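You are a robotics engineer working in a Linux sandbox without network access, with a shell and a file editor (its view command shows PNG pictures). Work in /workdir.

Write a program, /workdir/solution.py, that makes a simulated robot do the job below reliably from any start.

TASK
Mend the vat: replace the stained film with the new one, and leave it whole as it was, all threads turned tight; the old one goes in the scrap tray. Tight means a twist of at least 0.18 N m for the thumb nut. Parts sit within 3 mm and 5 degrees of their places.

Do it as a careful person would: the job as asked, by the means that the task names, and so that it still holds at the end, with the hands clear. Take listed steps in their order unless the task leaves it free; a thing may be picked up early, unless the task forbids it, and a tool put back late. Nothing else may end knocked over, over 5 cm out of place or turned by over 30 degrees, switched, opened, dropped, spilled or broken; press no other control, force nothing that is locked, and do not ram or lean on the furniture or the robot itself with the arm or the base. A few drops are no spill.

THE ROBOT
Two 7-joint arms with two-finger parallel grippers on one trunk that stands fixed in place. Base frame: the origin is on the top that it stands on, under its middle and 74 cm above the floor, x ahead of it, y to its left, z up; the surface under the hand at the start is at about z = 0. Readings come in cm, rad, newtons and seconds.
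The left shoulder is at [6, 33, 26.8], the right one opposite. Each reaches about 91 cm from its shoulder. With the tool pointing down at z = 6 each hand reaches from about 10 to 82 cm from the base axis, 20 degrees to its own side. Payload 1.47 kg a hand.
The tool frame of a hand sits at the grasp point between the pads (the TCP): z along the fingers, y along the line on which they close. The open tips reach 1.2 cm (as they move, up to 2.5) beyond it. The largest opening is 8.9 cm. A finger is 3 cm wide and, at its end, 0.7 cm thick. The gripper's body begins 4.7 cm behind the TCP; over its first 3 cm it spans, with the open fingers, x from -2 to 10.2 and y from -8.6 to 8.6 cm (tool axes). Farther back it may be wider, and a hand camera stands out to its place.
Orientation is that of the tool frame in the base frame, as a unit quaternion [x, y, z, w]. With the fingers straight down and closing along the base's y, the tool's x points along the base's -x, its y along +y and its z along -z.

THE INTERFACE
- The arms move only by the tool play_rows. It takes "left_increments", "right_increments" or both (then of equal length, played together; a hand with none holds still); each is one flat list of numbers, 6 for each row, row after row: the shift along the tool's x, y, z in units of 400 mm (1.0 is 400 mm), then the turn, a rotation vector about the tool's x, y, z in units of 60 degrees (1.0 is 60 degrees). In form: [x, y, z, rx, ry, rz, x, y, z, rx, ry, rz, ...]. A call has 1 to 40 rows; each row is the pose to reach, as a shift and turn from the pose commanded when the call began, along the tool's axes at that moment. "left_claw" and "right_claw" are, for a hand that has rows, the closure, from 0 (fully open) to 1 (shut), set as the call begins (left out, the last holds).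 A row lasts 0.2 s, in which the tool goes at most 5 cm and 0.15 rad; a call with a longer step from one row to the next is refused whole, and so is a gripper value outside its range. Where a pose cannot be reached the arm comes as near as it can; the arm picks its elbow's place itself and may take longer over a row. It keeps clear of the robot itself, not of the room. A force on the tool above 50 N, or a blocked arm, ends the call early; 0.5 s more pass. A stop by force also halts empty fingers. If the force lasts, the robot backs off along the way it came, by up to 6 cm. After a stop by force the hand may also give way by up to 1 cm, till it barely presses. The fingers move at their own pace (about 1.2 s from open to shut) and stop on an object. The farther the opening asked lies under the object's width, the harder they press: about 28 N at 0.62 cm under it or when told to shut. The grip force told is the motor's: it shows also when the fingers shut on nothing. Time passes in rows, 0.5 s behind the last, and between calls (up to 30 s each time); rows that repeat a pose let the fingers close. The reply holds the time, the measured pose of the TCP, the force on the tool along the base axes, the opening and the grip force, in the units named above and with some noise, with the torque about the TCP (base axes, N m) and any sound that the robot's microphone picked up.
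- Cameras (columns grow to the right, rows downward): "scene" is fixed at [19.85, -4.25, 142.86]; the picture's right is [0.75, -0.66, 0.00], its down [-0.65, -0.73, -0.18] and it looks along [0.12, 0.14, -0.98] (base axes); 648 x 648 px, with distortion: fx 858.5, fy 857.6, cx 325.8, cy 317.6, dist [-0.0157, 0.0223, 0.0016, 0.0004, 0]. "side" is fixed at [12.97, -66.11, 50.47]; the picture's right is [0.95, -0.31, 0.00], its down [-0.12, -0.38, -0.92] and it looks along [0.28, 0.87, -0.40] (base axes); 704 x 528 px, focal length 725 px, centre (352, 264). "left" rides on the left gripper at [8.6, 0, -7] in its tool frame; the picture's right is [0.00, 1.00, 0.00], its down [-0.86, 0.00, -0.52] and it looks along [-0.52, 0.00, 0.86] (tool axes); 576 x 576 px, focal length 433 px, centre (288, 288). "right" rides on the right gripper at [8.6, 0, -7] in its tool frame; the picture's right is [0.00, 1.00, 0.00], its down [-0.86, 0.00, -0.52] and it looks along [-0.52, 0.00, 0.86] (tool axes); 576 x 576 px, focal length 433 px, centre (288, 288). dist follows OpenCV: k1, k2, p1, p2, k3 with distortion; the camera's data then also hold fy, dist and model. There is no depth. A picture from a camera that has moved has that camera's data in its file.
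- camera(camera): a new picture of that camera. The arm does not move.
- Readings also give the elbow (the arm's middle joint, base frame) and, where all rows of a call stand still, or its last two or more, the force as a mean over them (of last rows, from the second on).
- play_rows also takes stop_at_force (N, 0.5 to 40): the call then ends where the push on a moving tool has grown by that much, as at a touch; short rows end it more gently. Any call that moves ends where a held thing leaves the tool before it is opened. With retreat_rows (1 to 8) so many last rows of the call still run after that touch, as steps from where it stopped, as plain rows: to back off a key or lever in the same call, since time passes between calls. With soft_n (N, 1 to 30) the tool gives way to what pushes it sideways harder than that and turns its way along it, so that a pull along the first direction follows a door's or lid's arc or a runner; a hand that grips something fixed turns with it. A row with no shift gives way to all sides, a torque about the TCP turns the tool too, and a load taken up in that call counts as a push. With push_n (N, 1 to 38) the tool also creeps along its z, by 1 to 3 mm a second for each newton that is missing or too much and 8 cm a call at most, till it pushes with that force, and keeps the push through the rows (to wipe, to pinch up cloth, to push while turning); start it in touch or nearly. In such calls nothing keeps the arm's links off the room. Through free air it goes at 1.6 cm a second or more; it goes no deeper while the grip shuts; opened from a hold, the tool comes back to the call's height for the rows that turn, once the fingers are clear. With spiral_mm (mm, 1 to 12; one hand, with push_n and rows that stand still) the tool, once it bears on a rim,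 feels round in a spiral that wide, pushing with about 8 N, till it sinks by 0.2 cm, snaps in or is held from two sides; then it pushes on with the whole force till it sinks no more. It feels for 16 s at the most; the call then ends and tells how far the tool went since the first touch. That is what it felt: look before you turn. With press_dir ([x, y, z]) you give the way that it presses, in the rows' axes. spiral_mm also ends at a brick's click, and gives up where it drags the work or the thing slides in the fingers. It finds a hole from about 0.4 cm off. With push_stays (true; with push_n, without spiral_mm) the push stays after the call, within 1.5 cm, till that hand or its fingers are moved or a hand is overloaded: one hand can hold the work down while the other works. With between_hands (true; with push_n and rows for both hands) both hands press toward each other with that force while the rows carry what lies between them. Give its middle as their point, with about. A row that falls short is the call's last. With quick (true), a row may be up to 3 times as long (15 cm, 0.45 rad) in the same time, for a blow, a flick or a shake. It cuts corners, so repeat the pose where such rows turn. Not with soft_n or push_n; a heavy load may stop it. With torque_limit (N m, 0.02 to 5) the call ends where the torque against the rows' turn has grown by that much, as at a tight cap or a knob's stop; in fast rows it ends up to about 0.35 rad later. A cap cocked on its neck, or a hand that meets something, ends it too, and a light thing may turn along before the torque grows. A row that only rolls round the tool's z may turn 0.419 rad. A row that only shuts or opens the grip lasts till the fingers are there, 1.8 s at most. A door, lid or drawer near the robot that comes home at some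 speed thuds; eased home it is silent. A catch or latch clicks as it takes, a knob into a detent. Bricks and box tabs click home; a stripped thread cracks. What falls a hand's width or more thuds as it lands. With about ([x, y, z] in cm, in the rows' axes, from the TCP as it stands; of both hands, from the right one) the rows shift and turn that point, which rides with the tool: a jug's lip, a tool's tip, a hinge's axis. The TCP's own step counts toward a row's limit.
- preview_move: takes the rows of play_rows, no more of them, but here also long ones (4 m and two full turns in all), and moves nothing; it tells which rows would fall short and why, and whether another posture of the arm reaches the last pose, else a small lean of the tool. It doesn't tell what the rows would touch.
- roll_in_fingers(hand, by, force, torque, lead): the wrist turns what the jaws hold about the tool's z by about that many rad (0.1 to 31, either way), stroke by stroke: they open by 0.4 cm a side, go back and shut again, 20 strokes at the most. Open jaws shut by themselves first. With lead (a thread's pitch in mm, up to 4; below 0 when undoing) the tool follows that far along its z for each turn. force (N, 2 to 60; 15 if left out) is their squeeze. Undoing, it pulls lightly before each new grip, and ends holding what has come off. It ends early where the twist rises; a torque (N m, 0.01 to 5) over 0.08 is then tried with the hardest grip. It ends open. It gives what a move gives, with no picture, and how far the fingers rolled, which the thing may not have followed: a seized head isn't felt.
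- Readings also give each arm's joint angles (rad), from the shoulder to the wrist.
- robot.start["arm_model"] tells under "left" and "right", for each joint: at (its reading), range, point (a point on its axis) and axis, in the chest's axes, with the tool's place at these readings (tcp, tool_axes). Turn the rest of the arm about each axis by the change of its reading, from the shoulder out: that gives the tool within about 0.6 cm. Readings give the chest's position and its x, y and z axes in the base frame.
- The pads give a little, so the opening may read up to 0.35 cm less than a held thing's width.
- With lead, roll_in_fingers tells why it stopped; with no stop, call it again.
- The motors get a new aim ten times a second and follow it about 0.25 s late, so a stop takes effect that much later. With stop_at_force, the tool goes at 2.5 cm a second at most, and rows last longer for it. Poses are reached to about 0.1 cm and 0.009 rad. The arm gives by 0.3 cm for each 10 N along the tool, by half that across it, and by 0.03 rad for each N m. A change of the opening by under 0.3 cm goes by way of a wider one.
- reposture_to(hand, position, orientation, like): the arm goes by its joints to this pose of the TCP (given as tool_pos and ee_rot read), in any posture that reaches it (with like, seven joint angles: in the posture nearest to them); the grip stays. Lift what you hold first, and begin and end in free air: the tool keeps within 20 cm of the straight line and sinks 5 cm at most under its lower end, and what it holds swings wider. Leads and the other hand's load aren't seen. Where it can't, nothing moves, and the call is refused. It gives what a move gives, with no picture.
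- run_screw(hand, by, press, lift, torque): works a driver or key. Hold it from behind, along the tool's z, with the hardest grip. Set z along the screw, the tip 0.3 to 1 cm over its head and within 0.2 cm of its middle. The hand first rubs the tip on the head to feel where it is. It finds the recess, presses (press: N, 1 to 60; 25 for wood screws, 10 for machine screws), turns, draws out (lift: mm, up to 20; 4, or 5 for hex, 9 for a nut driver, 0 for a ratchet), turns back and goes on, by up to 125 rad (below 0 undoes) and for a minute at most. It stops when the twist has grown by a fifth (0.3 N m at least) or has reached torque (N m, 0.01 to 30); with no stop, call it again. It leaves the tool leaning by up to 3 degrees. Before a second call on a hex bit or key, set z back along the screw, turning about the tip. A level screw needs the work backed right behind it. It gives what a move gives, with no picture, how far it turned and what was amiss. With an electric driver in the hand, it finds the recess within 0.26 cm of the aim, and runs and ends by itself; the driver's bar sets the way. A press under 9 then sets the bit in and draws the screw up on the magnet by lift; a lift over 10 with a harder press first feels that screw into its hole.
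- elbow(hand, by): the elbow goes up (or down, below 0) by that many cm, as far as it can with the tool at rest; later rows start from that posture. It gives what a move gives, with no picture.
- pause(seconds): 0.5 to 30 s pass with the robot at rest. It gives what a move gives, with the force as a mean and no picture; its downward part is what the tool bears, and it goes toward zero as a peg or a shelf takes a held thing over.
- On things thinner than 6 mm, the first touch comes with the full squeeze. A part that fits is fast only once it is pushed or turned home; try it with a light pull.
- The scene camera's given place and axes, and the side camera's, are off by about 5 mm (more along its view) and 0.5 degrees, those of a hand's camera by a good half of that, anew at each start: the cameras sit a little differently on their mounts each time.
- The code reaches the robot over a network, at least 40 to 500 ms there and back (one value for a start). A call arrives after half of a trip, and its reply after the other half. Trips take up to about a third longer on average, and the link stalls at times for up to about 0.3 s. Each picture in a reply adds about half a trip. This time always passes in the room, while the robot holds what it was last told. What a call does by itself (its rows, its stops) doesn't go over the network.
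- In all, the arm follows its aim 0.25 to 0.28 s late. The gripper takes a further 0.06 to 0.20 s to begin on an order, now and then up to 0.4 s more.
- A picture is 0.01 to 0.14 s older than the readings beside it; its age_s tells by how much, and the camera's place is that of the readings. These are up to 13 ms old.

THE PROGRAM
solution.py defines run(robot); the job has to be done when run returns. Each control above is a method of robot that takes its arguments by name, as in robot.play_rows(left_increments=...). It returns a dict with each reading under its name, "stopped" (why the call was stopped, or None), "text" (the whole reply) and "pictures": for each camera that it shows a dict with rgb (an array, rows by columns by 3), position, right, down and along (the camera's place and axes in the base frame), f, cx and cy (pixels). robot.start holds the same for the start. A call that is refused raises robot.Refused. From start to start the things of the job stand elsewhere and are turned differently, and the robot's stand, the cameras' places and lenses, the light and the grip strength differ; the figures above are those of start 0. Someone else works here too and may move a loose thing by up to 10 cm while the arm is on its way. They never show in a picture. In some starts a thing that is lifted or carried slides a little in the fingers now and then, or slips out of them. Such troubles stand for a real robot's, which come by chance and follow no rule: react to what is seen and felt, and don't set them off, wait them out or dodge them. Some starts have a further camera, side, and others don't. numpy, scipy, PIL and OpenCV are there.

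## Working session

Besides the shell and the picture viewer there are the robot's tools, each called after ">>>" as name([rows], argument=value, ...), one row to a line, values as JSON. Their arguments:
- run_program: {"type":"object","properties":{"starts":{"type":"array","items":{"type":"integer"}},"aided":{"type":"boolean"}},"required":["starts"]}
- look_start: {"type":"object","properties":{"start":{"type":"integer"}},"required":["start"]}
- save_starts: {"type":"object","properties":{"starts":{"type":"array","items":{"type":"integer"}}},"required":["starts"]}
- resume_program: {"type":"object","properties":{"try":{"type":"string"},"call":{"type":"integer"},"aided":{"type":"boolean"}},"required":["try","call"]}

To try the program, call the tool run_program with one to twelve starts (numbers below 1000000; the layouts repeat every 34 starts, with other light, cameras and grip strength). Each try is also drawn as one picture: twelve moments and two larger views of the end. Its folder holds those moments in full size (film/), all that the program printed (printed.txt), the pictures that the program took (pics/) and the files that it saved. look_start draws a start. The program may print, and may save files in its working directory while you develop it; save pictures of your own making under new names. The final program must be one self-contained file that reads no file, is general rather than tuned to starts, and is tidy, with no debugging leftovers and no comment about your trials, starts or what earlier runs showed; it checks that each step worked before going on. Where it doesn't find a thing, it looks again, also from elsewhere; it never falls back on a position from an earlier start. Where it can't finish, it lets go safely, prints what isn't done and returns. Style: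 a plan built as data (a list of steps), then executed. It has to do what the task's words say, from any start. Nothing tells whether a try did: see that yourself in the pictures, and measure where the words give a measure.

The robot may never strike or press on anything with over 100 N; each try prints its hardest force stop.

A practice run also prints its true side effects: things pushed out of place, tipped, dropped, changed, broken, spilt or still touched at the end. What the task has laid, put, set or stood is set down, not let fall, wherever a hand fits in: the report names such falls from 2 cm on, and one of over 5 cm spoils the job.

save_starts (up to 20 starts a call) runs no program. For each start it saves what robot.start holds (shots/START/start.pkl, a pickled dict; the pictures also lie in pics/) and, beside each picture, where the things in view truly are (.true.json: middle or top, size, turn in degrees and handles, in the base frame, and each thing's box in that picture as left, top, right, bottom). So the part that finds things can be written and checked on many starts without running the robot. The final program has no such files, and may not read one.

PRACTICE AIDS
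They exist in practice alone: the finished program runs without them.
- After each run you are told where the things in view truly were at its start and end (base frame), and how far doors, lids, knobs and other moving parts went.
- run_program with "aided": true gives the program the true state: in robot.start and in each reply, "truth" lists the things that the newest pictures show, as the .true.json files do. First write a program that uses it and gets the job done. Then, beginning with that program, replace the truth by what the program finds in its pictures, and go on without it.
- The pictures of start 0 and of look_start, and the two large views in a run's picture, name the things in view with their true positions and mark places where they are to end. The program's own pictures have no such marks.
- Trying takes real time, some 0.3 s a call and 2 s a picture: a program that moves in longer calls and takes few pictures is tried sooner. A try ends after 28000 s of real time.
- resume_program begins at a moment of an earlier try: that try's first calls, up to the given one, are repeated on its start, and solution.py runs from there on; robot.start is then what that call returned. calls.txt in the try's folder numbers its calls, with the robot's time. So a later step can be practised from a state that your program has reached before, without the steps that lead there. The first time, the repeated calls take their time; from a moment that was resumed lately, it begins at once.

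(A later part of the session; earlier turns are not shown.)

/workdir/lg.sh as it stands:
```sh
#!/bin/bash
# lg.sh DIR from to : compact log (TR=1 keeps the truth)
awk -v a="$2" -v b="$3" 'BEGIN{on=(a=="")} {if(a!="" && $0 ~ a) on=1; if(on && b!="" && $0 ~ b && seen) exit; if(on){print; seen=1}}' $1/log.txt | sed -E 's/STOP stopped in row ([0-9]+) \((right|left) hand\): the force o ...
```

>>> run_program(starts=[32,31,33,5], aided=true)

```text
start 32: the program ran to its end; ended at 526 s after 341 calls; force stops 0; side effects: vat seal is still touched; picture: runs/015_start32/film.png
truly, at the start (base frame, cm): vat foot middle [34.0, -8.3, 2.5], turned -82.0 degrees; new film middle [37.0, -33.1, 0.5], turned -16.0 degrees; seal frame middle [34.0, -8.3, 2.2], turned -82.0 degrees; vat wall middle [34.0, -8.3, 4.0], turned -82.0 degrees; thumb nut middle [32.7, 0.6, 5.3], turned -82.0 degrees; thumb nut middle [35.2, -17.2, 5.3], turned -82.0 degrees; stained film middle [34.0, -8.3, 1.4], turned -82.0 degrees; scrap tray top [34.6, 19.5, 0.4], turned 0.0 degrees; vat leaflet middle [60.9, -3.8, 13.3], turned -94.0 degrees; scrap tray middle [34.6, 19.5, 1.3], turned 0.0 degrees; radar scanner middle [39.4, -49.5, 0.8], turned -93.0 degrees
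truly, at the end (base frame, cm): vat foot middle [33.9, -8.3, 2.5], turned -82.0 degrees; new film middle [34.0, -8.4, 1.4], turned 98.0 degrees; seal frame middle [33.9, -8.3, 3.3], turned -82.0 degrees; vat wall middle [20.0, -8.9, 1.3], turned -80.0 degrees; thumb nut middle [27.0, 6.0, 1.8], turned -117.0 degrees; thumb nut middle [41.0, -23.0, 1.8], turned -15.0 degrees; stained film middle [34.7, 18.4, 0.9], turned 0.0 degrees; scrap tray top [34.6, 19.5, 0.4], turned 0.0 degrees; towing post middle [25.6, -50.5, 1.4], turned -86.0 degrees; bollard middle [25.6, -57.5, 1.0], turned -102.0 degrees; smoke stack middle [33.1, -57.5, 2.0], turned -81.0 degrees; life raft middle [33.1, -50.5, 1.1], turned -92.0 degrees; scrap tray middle [34.6, 19.5, 1.3], turned 0.0 degrees; vat leaflet middle [60.9, -3.8, 13.3], turned -94.0 degrees; radar scanner middle [39.4, -49.5, 0.8], turned -93.0 degrees; deckhouse middle [47.1, -58.0, 1.7], turned -91.0 degrees
put on the new film: the right hand did not arrive: stopped in row 7 (right hand): the held thing left the tool; the commanded pose is now the measured one
put on the seal: the seal sticks on the studs
put on the seal: the seal sticks on the studs
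put on the seal: the seal sticks on the studs
put on the seal: the seal sticks on the studs
put on the seal: the seal sticks on the studs
put on the seal: the seal sticks on the studs
Not done: put on the seal; put on the wall; screw the first nut tight; screw the second nut tight; put the vat back in its place; take the hands away

start 31: the program ran to its end; ended at 595 s after 365 calls; force stops 0; side effects: vat wall is still touched; picture: runs/015_start31/film.png
truly, at the start (base frame, cm): vat foot middle [16.5, -13.0, 2.5], turned -36.0 degrees; new film middle [36.6, -40.6, 0.5], turned 11.0 degrees; seal frame middle [16.5, -13.0, 2.2], turned -36.0 degrees; vat wall middle [16.5, -13.0, 4.0], turned -36.0 degrees; thumb nut middle [9.3, -7.7, 5.3], turned -36.0 degrees; thumb nut middle [23.8, -18.4, 5.3], turned -36.0 degrees; stained film middle [16.5, -13.0, 1.4], turned -36.0 degrees; scrap tray top [34.6, 14.5, 0.4], turned 0.0 degrees; crane post middle [25.6, -69.5, 2.2], turned -101.0 degrees; scrap tray middle [34.6, 14.5, 1.3], turned 0.0 degrees; bollard middle [25.6, -62.5, 1.0], turned -102.0 degrees; smoke stack middle [33.1, -62.5, 2.0], turned -81.0 degrees; anchor windlass middle [33.1, -69.5, 1.2], turned -89.0 degrees; towing post middle [25.6, -55.5, 1.4], turned -86.0 degrees; mast middle [39.6, -71.5, 2.6], turned -88.0 degrees; life raft middle [33.1, -55.5, 1.1], turned -92.0 degrees
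truly, at the end (base frame, cm): vat foot middle [23.1, -19.3, 2.5], turned -36.0 degrees; new film middle [23.1, -19.3, 1.4], turned -36.0 degrees; seal frame middle [23.1, -19.2, 2.3], turned -36.0 degrees; vat wall middle [23.1, -19.3, 4.5], turned -36.0 degrees; thumb nut middle [24.0, -0.1, 1.8], turned 11.0 degrees; thumb nut middle [34.1, -31.0, 1.8], turned 166.0 degrees; stained film middle [34.5, 15.5, 0.9], turned -180.0 degrees; scrap tray top [34.6, 14.5, 0.4], turned 0.0 degrees; battery pack middle [18.8, 52.0, 1.1], turned -101.0 degrees; vent cap middle [28.3, 52.0, 1.3], turned -90.0 degrees; scrap tray middle [34.6, 14.5, 1.3], turned 0.0 degrees; vat leaflet middle [62.5, -24.5, 13.3], turned -92.0 degrees; towing post middle [25.6, -55.5, 1.4], turned -86.0 degrees; life raft middle [33.1, -55.5, 1.1], turned -92.0 degrees; radar scanner middle [39.4, -54.5, 0.8], turned -93.0 degrees
put on the wall: the wall sticks on the studs
put on the wall: the wall sticks on the studs
put on the wall: the wall sticks on the studs
put on the wall: the wall sticks on the studs
put on the wall: the wall sticks on the studs
put on the wall: the wall sticks on the studs
Not done: put on the wall; screw the first nut tight; screw the second nut tight; put the vat back in its place; take the hands away

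start 33: the program ran to its end; ended at 590 s after 390 calls; force stops 0; side effects: vat seal is still touched; picture: runs/015_start33/film.png
truly, at the start (base frame, cm): vat foot middle [15.6, -10.6, 2.5], turned -119.0 degrees; new film middle [24.0, -32.1, 0.5], turned -8.0 degrees; seal frame middle [15.6, -10.6, 2.2], turned -119.0 degrees; vat wall middle [15.6, -10.6, 4.0], turned -119.0 degrees; thumb nut middle [19.9, -2.7, 5.3], turned -119.0 degrees; thumb nut middle [11.3, -18.5, 5.3], turned -119.0 degrees; stained film middle [15.6, -10.6, 1.4], turned -119.0 degrees; scrap tray top [34.6, 14.5, 0.4], turned 0.0 degrees; vat leaflet middle [55.6, -19.8, 13.3], turned -94.0 degrees; scrap tray middle [34.6, 14.5, 1.3], turned 0.0 degrees; radar scanner middle [39.4, -54.5, 0.8], turned -93.0 degrees; life raft middle [33.1, -55.5, 1.1], turned -92.0 degrees; towing post middle [25.6, -55.5, 1.4], turned -86.0 degrees
truly, at the end (base frame, cm): vat foot middle [29.3, -15.9, 2.5], turned -117.0 degrees; new film middle [29.3, -15.9, 1.4], turned 63.0 degrees; seal frame middle [29.3, -15.9, 3.8], turned -117.0 degrees; vat wall middle [14.1, -11.8, 1.3], turned -120.0 degrees; thumb nut middle [31.1, 1.0, 1.8], turned 44.0 degrees; thumb nut middle [36.8, -24.2, 1.8], turned -24.0 degrees; stained film middle [34.5, 15.4, 0.9], turned -179.0 degrees; scrap tray top [34.6, 14.5, 0.4], turned 0.0 degrees; vat leaflet middle [55.6, -19.8, 13.3], turned -94.0 degrees; vent cap middle [28.3, 52.0, 1.3], turned -90.0 degrees; scrap tray middle [34.6, 14.5, 1.3], turned 0.0 degrees; charcoal cartridge middle [36.8, 58.0, 2.9], turned -90.0 degrees; radar scanner middle [39.4, -54.5, 0.8], turned -93.0 degrees; life raft middle [33.1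, -55.5, 1.1], turned -92.0 degrees; towing post middle [25.6, -55.5, 1.4], turned -86.0 degrees
put on the new film: the new film sticks on the studs
put on the seal: the seal sticks on the studs
put on the seal: the seal sticks on the studs
put on the seal: the seal sticks on the studs
put on the seal: the seal sticks on the studs
put on the seal: the seal sticks on the studs
put on the seal: the seal sticks on the studs
Not done: put on the seal; put on the wall; screw the first nut tight; screw the second nut tight; put the vat back in its place; take the hands away

start 5: the program ran to its end; ended at 596 s after 363 calls; force stops 0; side effects: vat seal is still touched; picture: runs/015_start5/film.png
truly, at the start (base frame, cm): vat foot middle [31.8, 1.9, 2.5], turned -110.0 degrees; new film middle [21.8, -18.9, 0.5], turned -14.0 degrees; seal frame middle [31.8, 1.9, 2.2], turned -110.0 degrees; vat wall middle [31.8, 1.9, 4.0], turned -110.0 degrees; thumb nut middle [34.9, 10.4, 5.3], turned -110.0 degrees; thumb nut middle [28.8, -6.6, 5.3], turned -110.0 degrees; stained film middle [31.8, 1.9, 1.4], turned -110.0 degrees; scrap tray top [34.6, 24.5, 0.4], turned 0.0 degrees; scrap tray middle [34.6, 24.5, 1.3], turned 0.0 degrees; vat leaflet middle [58.8, -8.6, 13.3], turned -86.0 degrees; vent cap middle [28.3, 62.0, 1.3], turned -90.0 degrees; charcoal cartridge middle [36.8, 68.0, 2.9], turned -90.0 degrees
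truly, at the end (base frame, cm): vat foot middle [31.8, 1.5, 2.5], turned -109.0 degrees; new film middle [31.9, 1.5, 1.4], turned 71.0 degrees; seal frame middle [31.8, 1.5, 2.9], turned -109.0 degrees; vat wall middle [18.0, 2.9, 1.3], turned -110.0 degrees; thumb nut middle [43.0, -3.0, 1.8], turned -77.0 degrees; thumb nut middle [32.0, -31.0, 1.8], turned 120.0 degrees; stained film middle [34.2, 25.5, 0.9], turned -180.0 degrees; scrap tray top [34.6, 24.5, 0.4], turned 0.0 degrees; scrap tray middle [34.6, 24.5, 1.3], turned 0.0 degrees; battery pack middle [18.8, 62.0, 1.1], turned -101.0 degrees; vent cap middle [28.3, 62.0, 1.3], turned -90.0 degrees; vat leaflet middle [58.8, -8.6, 13.3], turned -86.0 degrees; charcoal cartridge middle [36.8, 68.0, 2.9], turned -90.0 degrees; filter chassis middle [26.8, 83.0, 1.1], turned -90.0 degrees
put on the new film: the right hand met something on its way down
put on the new film: the new film sticks on the studs
put on the new film: the new film sticks on the studs
put on the seal: the seal sticks on the studs
put on the seal: the seal sticks on the studs
put on the seal: the seal sticks on the studs
put on the seal: the seal sticks on the studs
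put on the seal: the seal sticks on the studs
put on the seal: the seal sticks on the studs
Not done: put on the seal; put on the wall; screw the first nut tight; screw the second nut tight; put the vat back in its place; take the hands away
```

```bash
cd /workdir; ls; ls runs | tail -20; wc -l src/*.py; ./lg.sh runs/015_start32 "STEP put on the new" | head -150
```

```text
__pycache__
dbg.py
dev.py
e1.py
e2.py
e3.py
e4.py
e5.py
e6.py
e7.py
e8.py
ed.py
fake.py
lg.sh
lib0.py
mk.sh
mont.py
pics
runs
shots
solution.py
src
start0
summ.py
t1.py
t10.py
t11.py
t12.py
t2.py
t3.py
t4.py
t5.py
t6.py
t7.py
t8.py
t9.py
v
010_start21
010_start26
010_start31
010_start33
010_start4
010_start8
010_start9
011_start1
011_start32
011_start4
012_start4
013_start4
014_start0
014_start31
014_start32
014_start33
015_start31
015_start32
015_start33
015_start5
   85 src/a_head.py
  186 src/b_shapes.py
  259 src/c_vision.py
  103 src/d_room.py
  179 src/e_motion.py
  165 src/f_planning.py
  628 src/g_job.py
 1605 total
STEP put on the new film
357.1 l play13  p [21.93,51.92,30.04] psi 57.23 tilt 0.3 F [1.0,0.9,0.7] T [0.01,-0.02,0.01] op 2.38/0 J [-2.7,2.5,1.0]
359.9 r play11 claw=0.73 p [37.4,-37.35,11.92] psi -15.87 tilt 0.4 F [0.7,0.5,-0.3] T [-0.02,0.0,0.0] op 2.38/0 J [0.3,-0.5,0.3]
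[pic 36 right]
sight new film <36.93 -33.07 -0.00 y164.5 t0.0> m0.95 n451 c0.98
361.2 r play2  p [37.58,-37.69,8.74] psi -15.40 tilt 0.3 F [0.8,-0.2,-1.3] T [0.03,0.02,0.03] op 2.38/0 J [0.3,-0.5,0.3]
364.1 r play12 force=4.0 p [37.64,-37.82,2.77] psi -15.40 tilt 0.4 F [-0.1,-0.1,0.8] T [-0.02,0.01,0.0] op 2.38/0 J [0.4,-0.5,0.2]
365.1 r play2  p [37.46,-37.69,2.73] psi -15.87 tilt 0.4 F [-0.5,0.3,-0.4] T [0.02,0.02,0.01] op 2.38/0 J [0.4,-0.5,0.2]
366.5 r play1 claw=1.0 p [37.46,-37.7,2.72] psi -15.87 tilt 0.4 F [0.3,-0.3,-0.5] T [-0.03,-0.03,0.0] op 1.01/28 J [0.4,-0.5,0.2]
367.9 r play4 force=9.0 p [37.36,-37.71,4.24] psi -15.87 tilt 0.4 F [0.1,-0.9,0.4] T [-0.01,0.01,0.0] op 1.01/27 J [0.3,-0.5,0.2]
[pic 37 right]
held new film <36.83 -33.10 1.53 y164.2 t0.4> m0.85 n247 c0.97 (0.01 0.01 -0.01 | -0.34 0.20 0.33)
370.0 r play19  p [37.56,-29.26,8.94] psi 14.48 tilt 0.4 F [0.5,0.1,-0.5] T [-0.01,0.01,-0.04] op 0.00/22 J [0.5,-0.4,0.0] STOP stopped in row 7 (right hand): the held thing left the tool; the commanded pose is now the measured on
TROUBLE the right hand did not arrive: stopped in row 7 (right hand): the held thing left the tool; the commanded pose is now the measured one
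371.2 r play1 claw=0.74 p [37.57,-29.31,8.92] psi 14.36 tilt 0.4 F [0.2,0.8,-0.2] T [0.0,0.0,-0.02] op 2.27/0 J [0.5,-0.4,0.0]
373.2 r play7 force=15.0 p [37.54,-29.31,12.07] psi 14.36 tilt 0.4 F [0.9,1.0,0.3] T [0.0,0.03,0.04] op 2.27/0 J [0.5,-0.4,0.0]
375.2 r play7 claw=0.0 p [33.5,-26.04,25.61] psi 14.49 tilt 25.9 F [0.1,-0.2,-1.2] T [0.0,-0.02,0.03] op 8.90/0 J [0.4,-0.2,0.2]
[pic 38 right]
sight new film <34.50 -25.51 -0.12 y-167.2 t12.6> m0.09 n451 c0.15
search <37.00 -33.60 -0.05 y166.1 t0.7> m0.94 n467 c0.98
378.8 r play7 claw=0.0 p [32.82,-9.04,25.87] psi 41.74 tilt 25.9 F [0.5,0.3,-0.5] T [0.02,-0.05,-0.01] op 8.90/0 J [0.8,-0.1,0.1]
[pic 39 right]
sight foot <33.95 -8.30 0.00 y98.0 t0.0> m0.91 n598 c0.97
382.1 r play12 claw=0.73 p [37.76,-38.52,11.84] psi -14.25 tilt 0.8 F [0.7,0.2,-0.2] T [-0.02,0.02,0.03] op 2.40/0 J [0.2,-0.4,0.2]
[pic 40 right]
sight new film <36.94 -33.62 -0.01 y166.0 t0.4> m0.96 n394 c0.98
383.3 r play2  p [37.54,-38.08,8.81] psi -14.01 tilt 0.3 F [-1.0,0.2,-0.7] T [-0.02,-0.03,0.01] op 2.40/0 J [0.2,-0.4,0.2]
386.5 r play13 force=4.0 p [37.65,-38.19,2.75] psi -14.01 tilt 0.3 F [0.1,1.0,0.2] T [0.02,-0.03,-0.03] op 2.40/0 J [0.3,-0.4,0.1]
387.5 r play2  p [37.58,-38.23,2.85] psi -14.01 tilt 0.4 F [0.4,0.2,-0.4] T [-0.03,0.01,0.01] op 2.40/0 J [0.3,-0.4,0.1]
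388.8 r play1 claw=1.0 p [37.57,-38.22,2.84] psi -14.01 tilt 0.3 F [0.2,0.4,-0.5] T [-0.02,0.01,0.01] op 0.98/27 J [0.3,-0.4,0.1]
390.2 r play4 force=9.0 p [37.7,-38.21,4.6] psi -14.14 tilt 0.4 F [0.0,0.0,-0.5] T [-0.02,-0.01,0.01] op 0.98/28 J [0.3,-0.4,0.2]
[pic 41 right]
held new film <37.03 -33.63 1.74 y165.9 t0.4> m0.88 n236 c0.97 (-0.05 0.04 0.01 | -0.20 -0.22 -0.12)
394.8 r play19  p [37.73,-5.74,9.24] psi 97.79 tilt 0.1 F [0.2,-0.1,-0.5] T [-0.01,-0.04,0.03] op 0.98/28 J [0.9,-0.2,-1.0]
[pic 42 right]
held new film <33.68 -8.06 6.45 y-82.2 t0.7> m0.91 n243 c0.97 (0.03 -0.05 -0.06 | -0.44 -0.05 0.03)
sight foot <33.93 -8.38 0.00 y98.1 t0.0> m0.77 n269 c0.96
search <33.93 -8.38 0.00 y98.1 t0.0> m0.77 n268 c0.96
foot alone <33.93 -8.38 0.00 y98.1 t0.0> m0.77 n269 c0.96 (0.00 -0.00 -0.00 | 0.00 -0.00 0.00)
396.6 r play2  p [38.12,-6.19,7.95] psi 98.19 tilt 0.7 F [-0.5,-0.4,0.4] T [-0.01,-0.03,0.01] op 0.98/28 J [0.8,-0.2,-1.1]
397.6 r play2  p [37.92,-6.0,8.11] psi 98.19 tilt 1.0 F [0.5,-0.3,-0.7] T [0.01,-0.02,0.02] op 0.98/27 J [0.9,-0.2,-1.0]
398.6 r play2  p [38.01,-6.07,8.11] psi 98.19 tilt 0.6 F [0.1,-0.7,-0.9] T [0.03,-0.06,-0.01] op 0.98/27 J [0.8,-0.2,-1.0]
399.6 r play2  p [38.0,-6.07,8.08] psi 97.71 tilt 0.6 F [-0.1,0.1,-0.5] T [0.03,-0.01,-0.01] op 0.98/27 J [0.8,-0.2,-1.0]
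400.5 r play2  p [38.06,-6.01,8.11] psi 98.19 tilt 1.1 F [-0.6,-1.0,-0.5] T [0.02,-0.04,0.01] op 0.98/27 J [0.8,-0.2,-1.0]
401.5 r play2  p [37.86,-6.15,8.07] psi 98.03 tilt 0.2 F [-0.4,-0.3,-1.0] T [0.01,-0.07,-0.02] op 0.98/28 J [0.9,-0.2,-1.0]
403.5 r play9 force=2.5 p [38.03,-6.01,7.68] psi 98.11 tilt 0.8 F [-0.5,0.1,-0.4] T [0.03,0.01,-0.01] op 0.98/28 J [0.8,-0.1,-1.0] TOUCH r7
insert 0 True (0.03 0.03 -0.05 | -0.07 0.16 0.09)
404.5 r play2  p [38.08,-5.98,9.15] psi 98.11 tilt 0.8 F [0.0,0.1,-0.4] T [-0.02,-0.02,0.02] op 0.98/27 J [0.8,-0.1,-1.0]
405.7 r play3  p [37.99,-6.03,9.34] psi 98.11 tilt 0.8 F [0.0,0.0,0.0] T [0.01,-0.05,-0.01] op 0.98/28 J [0.8,-0.1,-1.0]
[pic 43 right]
held new film <33.95 -8.37 6.59 y-81.9 t0.2> m0.90 n244 c0.97 (0.00 0.04 0.03 | 0.05 0.13 0.09)
sight foot <33.94 -8.36 0.00 y98.1 t0.0> m0.68 n277 c0.97
search <34.64 -8.25 0.00 y98.0 t0.0> m0.39 n284 c0.64
foot alone <33.94 -8.36 0.00 y98.1 t0.0> m0.68 n277 c0.97 (-0.00 0.00 -0.00 | 0.00 -0.00 -0.00)
407.5 r play2  p [37.97,-6.0,8.1] psi 98.11 tilt 0.1 F [0.6,0.1,-0.3] T [0.01,-0.03,0.01] op 0.98/28 J [0.8,-0.1,-1.0]
409.9 r play9 force=2.5 p [37.91,-5.99,7.35] psi 98.11 tilt 0.7 F [0.4,0.8,-1.2] T [0.0,-0.05,-0.03] op 0.98/27 J [0.8,-0.1,-1.0]
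insert 1 False (-0.06 0.02 -0.41 | 0.22 0.08 -0.00)
412.0 r play8 force=6.0 p [37.93,-6.08,4.26] psi 98.03 tilt 0.7 F [0.1,0.0,-0.4] T [0.05,-0.11,-0.08] op 0.98/27 J [0.8,-0.1,-1.1]
413.9 r play10 force=3.0 p [37.98,-6.08,3.79] psi 98.03 tilt 0.6 F [-0.1,-0.2,0.0] T [0.07,0.0,-0.02] op 0.98/28 J [0.8,-0.1,-1.1] TOUCH r7
seated (0.01 -0.07 0.13 | -0.18 -0.03 -0.09)
415.1 r play1 claw=0.73 p [38.01,-6.03,3.78] psi 98.03 tilt 0.6 F [-0.6,-0.1,-0.3] T [-0.02,0.01,0.02] op 2.39/0 J [0.8,-0.1,-1.1]
416.5 r play4  p [37.98,-6.03,12.86] psi 98.03 tilt 0.6 F [0.1,0.3,1.2] T [0.01,-0.01,-0.03] op 2.39/0 J [0.8,-0.1,-1.0]
[pic 44 right]
sight foot <33.89 -8.40 0.00 y98.2 t0.0> m0.88 n813 c0.99
STEP put on the seal
422.0 r play23  p [22.08,-51.86,29.82] psi -57.49 tilt 0.5 F [0.0,0.5,-0.3] T [0.0,-0.01,-0.03] op 2.39/0 J [-0.3,-0.4,0.5]
422.8 r play1  p [22.1,-51.83,29.81] psi -57.38 tilt 0.5 F [-0.2,0.2,0.0] T [0.01,0.0,0.01] op 2.39/0 J [-0.3,-0.4,0.5]
425.8 l play12 claw=0.74 p [41.57,32.88,11.8] psi 0.00 tilt 0.3 F [0.1,0.2,0.0] T [-0.03,0.0,0.0] op 2.32/0 J [-1.8,1.8,0.7]
[pic 45 left]
sight seal <39.91 37.07 0.00 y-179.9 t0.0> m0.95 n434 c0.98
427.1 l play2  p [41.77,32.79,8.73] psi 0.11 tilt 0.4 F [-0.4,-0.3,0.3] T [0.0,0.05,0.01] op 2.32/0 J [-1.7,1.7,0.7]
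430.3 l play13 force=4.0 p [41.83,32.85,2.65] psi 0.11 tilt 0.4 F [-0.9,0.2,-0.3] T [-0.04,0.01,0.0] op 2.32/0 J [-1.5,1.4,0.8]
431.2 l play2  p [41.71,32.78,2.68] psi 0.11 tilt 0.3 F [1.3,0.6,0.3] T [-0.06,0.0,0.02] op 2.32/0 J [-1.5,1.4,0.8]
432.6 l play1 claw=1.0 p [41.71,32.78,2.67] psi 0.11 tilt 0.3 F [-0.7,-0.1,-0.4] T [0.01,0.08,0.02] op 0.85/28 J [-1.5,1.4,0.8]
434.0 l play4 force=9.0 p [41.75,32.85,4.16] psi 0.11 tilt 0.2 F [-0.5,0.2,0.2] T [-0.03,0.02,0.03] op 0.85/28 J [-1.6,1.5,0.8]
[pic 46 left]
held seal <40.02 37.09 1.54 y-179.9 t0.3> m0.91 n255 c0.97 (0.06 0.04 -0.06 | -0.13 0.20 0.07)
438.2 l play17  p [29.86,-10.81,9.26] psi -81.72 tilt 0.3 F [-0.1,-0.3,-0.7] T [-0.04,0.04,0.0] op 0.85/27 J [-0.1,1.4,0.3]
[pic 47 left]
held seal <33.87 -8.38 6.68 y98.3 t0.3> m0.89 n267 c0.97 (-0.10 -0.06 -0.02 | -0.18 -0.16 -0.10)
sight foot <34.01 -8.33 0.00 y98.0 t0.0> m0.69 n395 c0.97
search <34.01 -8.32 0.00 y98.0 t0.0> m0.69 n395 c0.97
foot alone <33.99 -8.32 0.00 y98.0 t0.0> m0.56 n192 c0.88 (-0.02 0.00 0.00 | 0.00 -0.00 -0.01)
440.3 l play2  p [30.11,-10.68,7.9] psi -82.13 tilt 0.4 F [0.0,-0.2,-0.6] T [0.0,0.04,0.02] op 0.85/27 J [-0.1,1.4,0.3]
441.3 l play2  p [29.93,-10.79,7.88] psi -82.13 tilt 0.7 F [-0.5,0.0,-1.8] T [-0.02,0.04,-0.02] op 0.85/27 J [-0.1,1.3,0.3]
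442.3 l play2  p [29.99,-10.75,7.96] psi -81.56 tilt 0.7 F [0.6,0.7,-0.8] T [0.0,-0.03,-0.03] op 0.85/28 J [-0.1,1.3,0.3]
443.2 l play2  p [29.97,-10.75,7.93] psi -82.13 tilt 0.6 F [0.5,0.3,-1.0] T [-0.03,-0.01,0.02] op 0.85/28 J [-0.1,1.3,0.3]
445.6 l play9 force=2.5 p [29.88,-10.7,7.07] psi -82.13 tilt 0.6 F [-0.4,-1.2,0.1] T [-0.03,-0.03,0.04] op 0.85/27 J [-0.1,1.3,0.3]
insert 0 False (-0.08 0.03 -0.49 | 0.12 -0.02 -0.09)
447.6 l play6 force=6.0 p [29.99,-10.72,5.16] psi -82.14 tilt 0.7 F [-2.6,-0.7,4.6] T [0.52,-0.08,0.07] op 0.94/27 J [-0.1,1.3,0.3]
449.1 l play11 force=3.0 p [29.95,-10.73,4.81] psi -82.14 tilt 0.7 F [-0.4,0.2,-1.0] T [-0.02,-0.02,0.03] op 0.94/27 J [-0.0,1.3,0.3] TOUCH r5
seated (-0.01 -0.00 0.45 | 0.36 -0.08 -0.09)
TROUBLE the seal sticks on the studs
452.7 l play15 force=15.0 p [30.11,-10.71,12.02] psi -82.13 tilt 0.5 F [0.1,-0.2,-0.5] T [0.01,0.03,-0.02] op 0.94/28 J [-0.1,1.4,0.3]
453.9 l play3  p [29.85,-10.61,9.08] psi -82.13 tilt 0.7 F [-0.6,-0.2,-0.2] T [0.0,0.01,-0.01] op 0.94/27 J [-0.1,1.4,0.3]
[pic 48 left]
held seal <33.88 -8.25 6.52 y98.0 t1.4> m0.57 n273 c0.98 (0.04 0.02 0.01 | -1.60 -0.08 -0.02)
sight foot <34.02 -8.36 0.00 y97.9 t0.0> m0.77 n384 c0.92
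search <34.02 -8.37 0.00 y97.8 t0.0> m0.79 n387 c0.92
foot alone <34.02 -8.36 0.00 y97.7 t0.0> m0.66 n189 c0.87 (-0.00 0.00 0.00 | -0.00 -0.00 -0.20)
456.0 l play2  p [29.96,-10.67,7.77] psi -82.21 tilt 2.0 F [0.6,-1.0,0.8] T [-0.01,0.01,-0.02] op 0.94/27 J [-0.1,1.3,0.3]
456.9 l play2  p [29.87,-10.73,7.89] psi -82.21 tilt 2.0 F [0.6,0.2,0.0] T [-0.04,0.03,-0.01] op 0.94/28 J [-0.1,1.3,0.3]
457.9 l play2  p [29.98,-10.74,7.73] psi -82.46 tilt 2.1 F [0.2,-0.8,-0.4] T [0.03,0.05,0.01] op 0.94/27 J [-0.1,1.3,0.3]
458.9 l play2  p [30.0,-10.71,7.8] psi -82.46 tilt 2.1 F [-0.6,0.4,0.1] T [-0.02,0.03,-0.03] op 0.94/27 J [-0.1,1.3,0.3]
459.8 l play2  p [29.86,-10.74,7.8] psi -82.36 tilt 2.4 F [0.2,0.5,-0.6] T [0.01,0.03,-0.01] op 0.94/28 J [-0.1,1.3,0.3]
460.8 l play2  p [29.95,-10.69,7.88] psi -82.46 tilt 2.0 F [0.3,-0.2,-0.6] T [0.03,0.04,0.02] op 0.94/27 J [-0.1,1.3,0.3]
463.4 l play10 force=2.5 p [29.87,-10.7,6.85] psi -82.46 tilt 2.0 F [0.8,0.0,-1.0] T [0.06,0.04,0.03] op 0.94/28 J [-0.1,1.3,0.3]
insert 0 False (-0.05 0.00 -0.60 | 0.08 0.12 -0.10)
464.9 l play5 force=6.0 p [29.89,-10.76,4.91] psi -82.21 tilt 2.1 F [0.5,-0.7,0.0] T [-0.02,0.03,0.01] op 0.94/27 J [-0.0,1.3,0.4]
466.4 l play10 force=3.0 p [29.91,-10.76,4.69] psi -82.21 tilt 2.2 F [0.9,0.3,0.6] T [-0.06,0.03,0.02] op 0.94/28 J [-0.0,1.3,0.4] TOUCH r4
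seated (-0.01 -0.06 0.44 | -0.07 -0.05 0.15)
TROUBLE the seal sticks on the studs
470.0 l play15 force=15.0 p [29.91,-10.76,12.02] psi -82.21 tilt 2.4 F [0.8,0.4,-0.5] T [0.01,0.04,0.03] op 0.94/27 J [-0.1,1.4,0.3]
471.2 l play3  p [29.91,-10.54,8.83] psi -82.21 tilt 1.9 F [-0.1,-0.1,-1.1] T [-0.06,0.01,0.02] op 0.94/27 J [-0.1,1.4,0.3]
[pic 49 left]
held seal <33.97 -8.17 6.27 y98.0 t0.6> m0.60 n277 c0.98 (-0.02 0.02 0.09 | -0.30 0.11 -0.11)
sight foot <34.01 -8.37 0.00 y97.9 t0.0> m0.72 n460 c0.94
search <34.11 -9.15 0.00 y97.1 t0.0> m0.46 n473 c0.61
foot alone <34.01 -8.36 0.00 y97.7 t0.0> m0.66 n184 c0.84 (0.00 0.01 0.00 | -0.00 -0.00 -0.18)
473.0 l play2  p [29.92,-10.76,7.93] psi -82.62 tilt 2.5 F [-0.4,-0.1,-1.1] T [-0.01,0.0,0.02] op 0.94/27 J [-0.1,1.3,0.3]
474.0 l play2  p [29.93,-10.76,7.94] psi -82.62 tilt 2.5 F [0.0,0.3,-0.2] T [-0.02,0.04,0.04] op 0.94/28 J [-0.1,1.3,0.3]
474.9 l play2  p [29.92,-10.77,7.83] psi -82.20 tilt 2.7 F [1.0,-0.2,-1.2] T [-0.01,0.01,0.03] op 0.94/27 J [-0.1,1.3,0.3]
475.9 l play2  p [29.9,-10.71,7.9] psi -82.62 tilt 2.4 F [0.4,-0.6,-0.9] T [-0.03,0.04,0.01] op 0.94/27 J [-0.1,1.3,0.3]
478.3 l play9 force=2.5 p [29.87,-10.74,7.08] psi -82.62 tilt 2.4 F [0.1,0.1,-0.9] T [0.02,0.0,0.02] op 0.94/28 J [-0.1,1.3,0.3]
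insert 0 False (-0.04 -0.02 -0.43 | 0.04 0.01 -0.15)
480.1 l play6 force=6.0 p [29.9,-10.77,5.02] psi -82.47 tilt 2.4 F [0.6,0.4,4.4] T [0.38,-0.06,0.03] op 0.94/28 J [-0.0,1.3,0.4]
481.6 l play11 force=3.0 p [29.91,-10.77,4.88] psi -82.31 tilt 2.5 F [0.7,-0.2,1.2] T [0.26,-0.02,0.02] op 0.94/28 J [-0.0,1.3,0.4] TOUCH r5
seated (-0.00 -0.05 0.56 | 0.52 0.04 0.19)
TROUBLE the seal sticks on the studs
485.1 l play15 force=15.0 p [29.91,-10.6,11.98] psi -82.29 tilt 2.1 F [-0.4,-0.3,-0.3] T [0.02,0.02,-0.01] op 0.94/28 J [-0.1,1.4,0.3]
486.4 l play3  p [29.87,-10.65,9.18] psi -82.21 tilt 2.5 F [-0.4,0.0,-1.7] T [-0.06,-0.02,-0.01] op 0.94/27 J [-0.1,1.4,0.3]
[pic 50 left]
held seal <33.97 -8.26 6.72 y98.0 t0.7> m0.60 n275 c0.98 (-0.01 -0.01 -0.05 | 0.42 -0.49 0.01)
sight foot <34.00 -8.35 0.00 y98.0 t0.0> m0.83 n447 c0.90
foot alone <34.00 -8.33 0.00 y97.9 t0.0> m0.67 n194 c0.86 (0.00 0.02 0.00 | 0.00 -0.00 -0.11)
487.8 l play2  p [30.02,-10.69,7.81] psi -82.29 tilt 2.0 F [-0.3,-0.9,-0.9] T [0.01,0.0,0.0] op 0.94/27 J [-0.1,1.3,0.3]
488.8 l play2  p [29.96,-10.74,7.9] psi -82.29 tilt 2.0 F [-1.1,0.0,-0.5] T [-0.04,0.01,0.01] op 0.94/27 J [-0.1,1.3,0.3]
489.7 l play2  p [29.87,-10.66,7.83] psi -82.76 tilt 2.4 F [-0.1,0.0,-1.1] T [-0.01,0.04,0.0] op 0.94/27 J [-0.1,1.3,0.3]
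490.7 l play2  p [29.93,-10.75,7.78] psi -82.29 tilt 2.0 F [0.3,-0.3,-0.6] T [-0.03,0.04,0.02] op 0.94/28 J [-0.1,1.3,0.3]
491.7 l play2  p [29.9,-10.76,7.85] psi -82.29 tilt 2.0 F [-0.3,-0.9,-1.1] T [-0.04,0.03,0.01] op 0.94/27 J [-0.1,1.3,0.3]
492.7 l play2  p [29.92,-10.61,7.91] psi -82.29 tilt 2.0 F [-1.0,0.3,-1.5] T [0.0,0.05,-0.04] op 0.94/27 J [-0.1,1.3,0.3]
495.3 l play10 force=2.5 p [29.85,-10.7,7.02] psi -82.20 tilt 2.0 F [-0.3,0.0,-0.2] T [-0.03,-0.04,0.02] op 0.94/27 J [-0.1,1.3,0.3]
insert 0 False (-0.07 -0.00 -0.49 | 0.15 0.04 0.10)
497.1 l play6 force=6.0 p [29.9,-10.76,4.87] psi -82.12 tilt 2.2 F [0.5,0.0,-0.4] T [-0.01,0.06,-0.01] op 0.94/28 J [-0.0,1.3,0.4]
498.4 l play9 force=3.0 p [29.91,-10.75,4.7] psi -82.12 tilt 2.2 F [0.2,0.9,0.6] T [-0.1,0.02,0.04] op 0.94/27 J [-0.0,1.3,0.4] TOUCH r4
seated (-0.01 -0.05 0.38 | -0.34 0.00 0.17)
TROUBLE the seal sticks on the studs
502.0 l play15 force=15.0 p [30.0,-10.74,11.99] psi -82.20 tilt 2.5 F [0.0,-0.1,0.3] T [0.0,0.04,0.02] op 0.94/27 J [-0.1,1.4,0.3]
503.2 l play3  p [29.82,-10.68,9.1] psi -82.13 tilt 1.7 F [-0.1,-0.4,-0.2] T [-0.03,-0.01,0.03] op 0.94/28 J [-0.1,1.4,0.3]
[pic 51 left]
```

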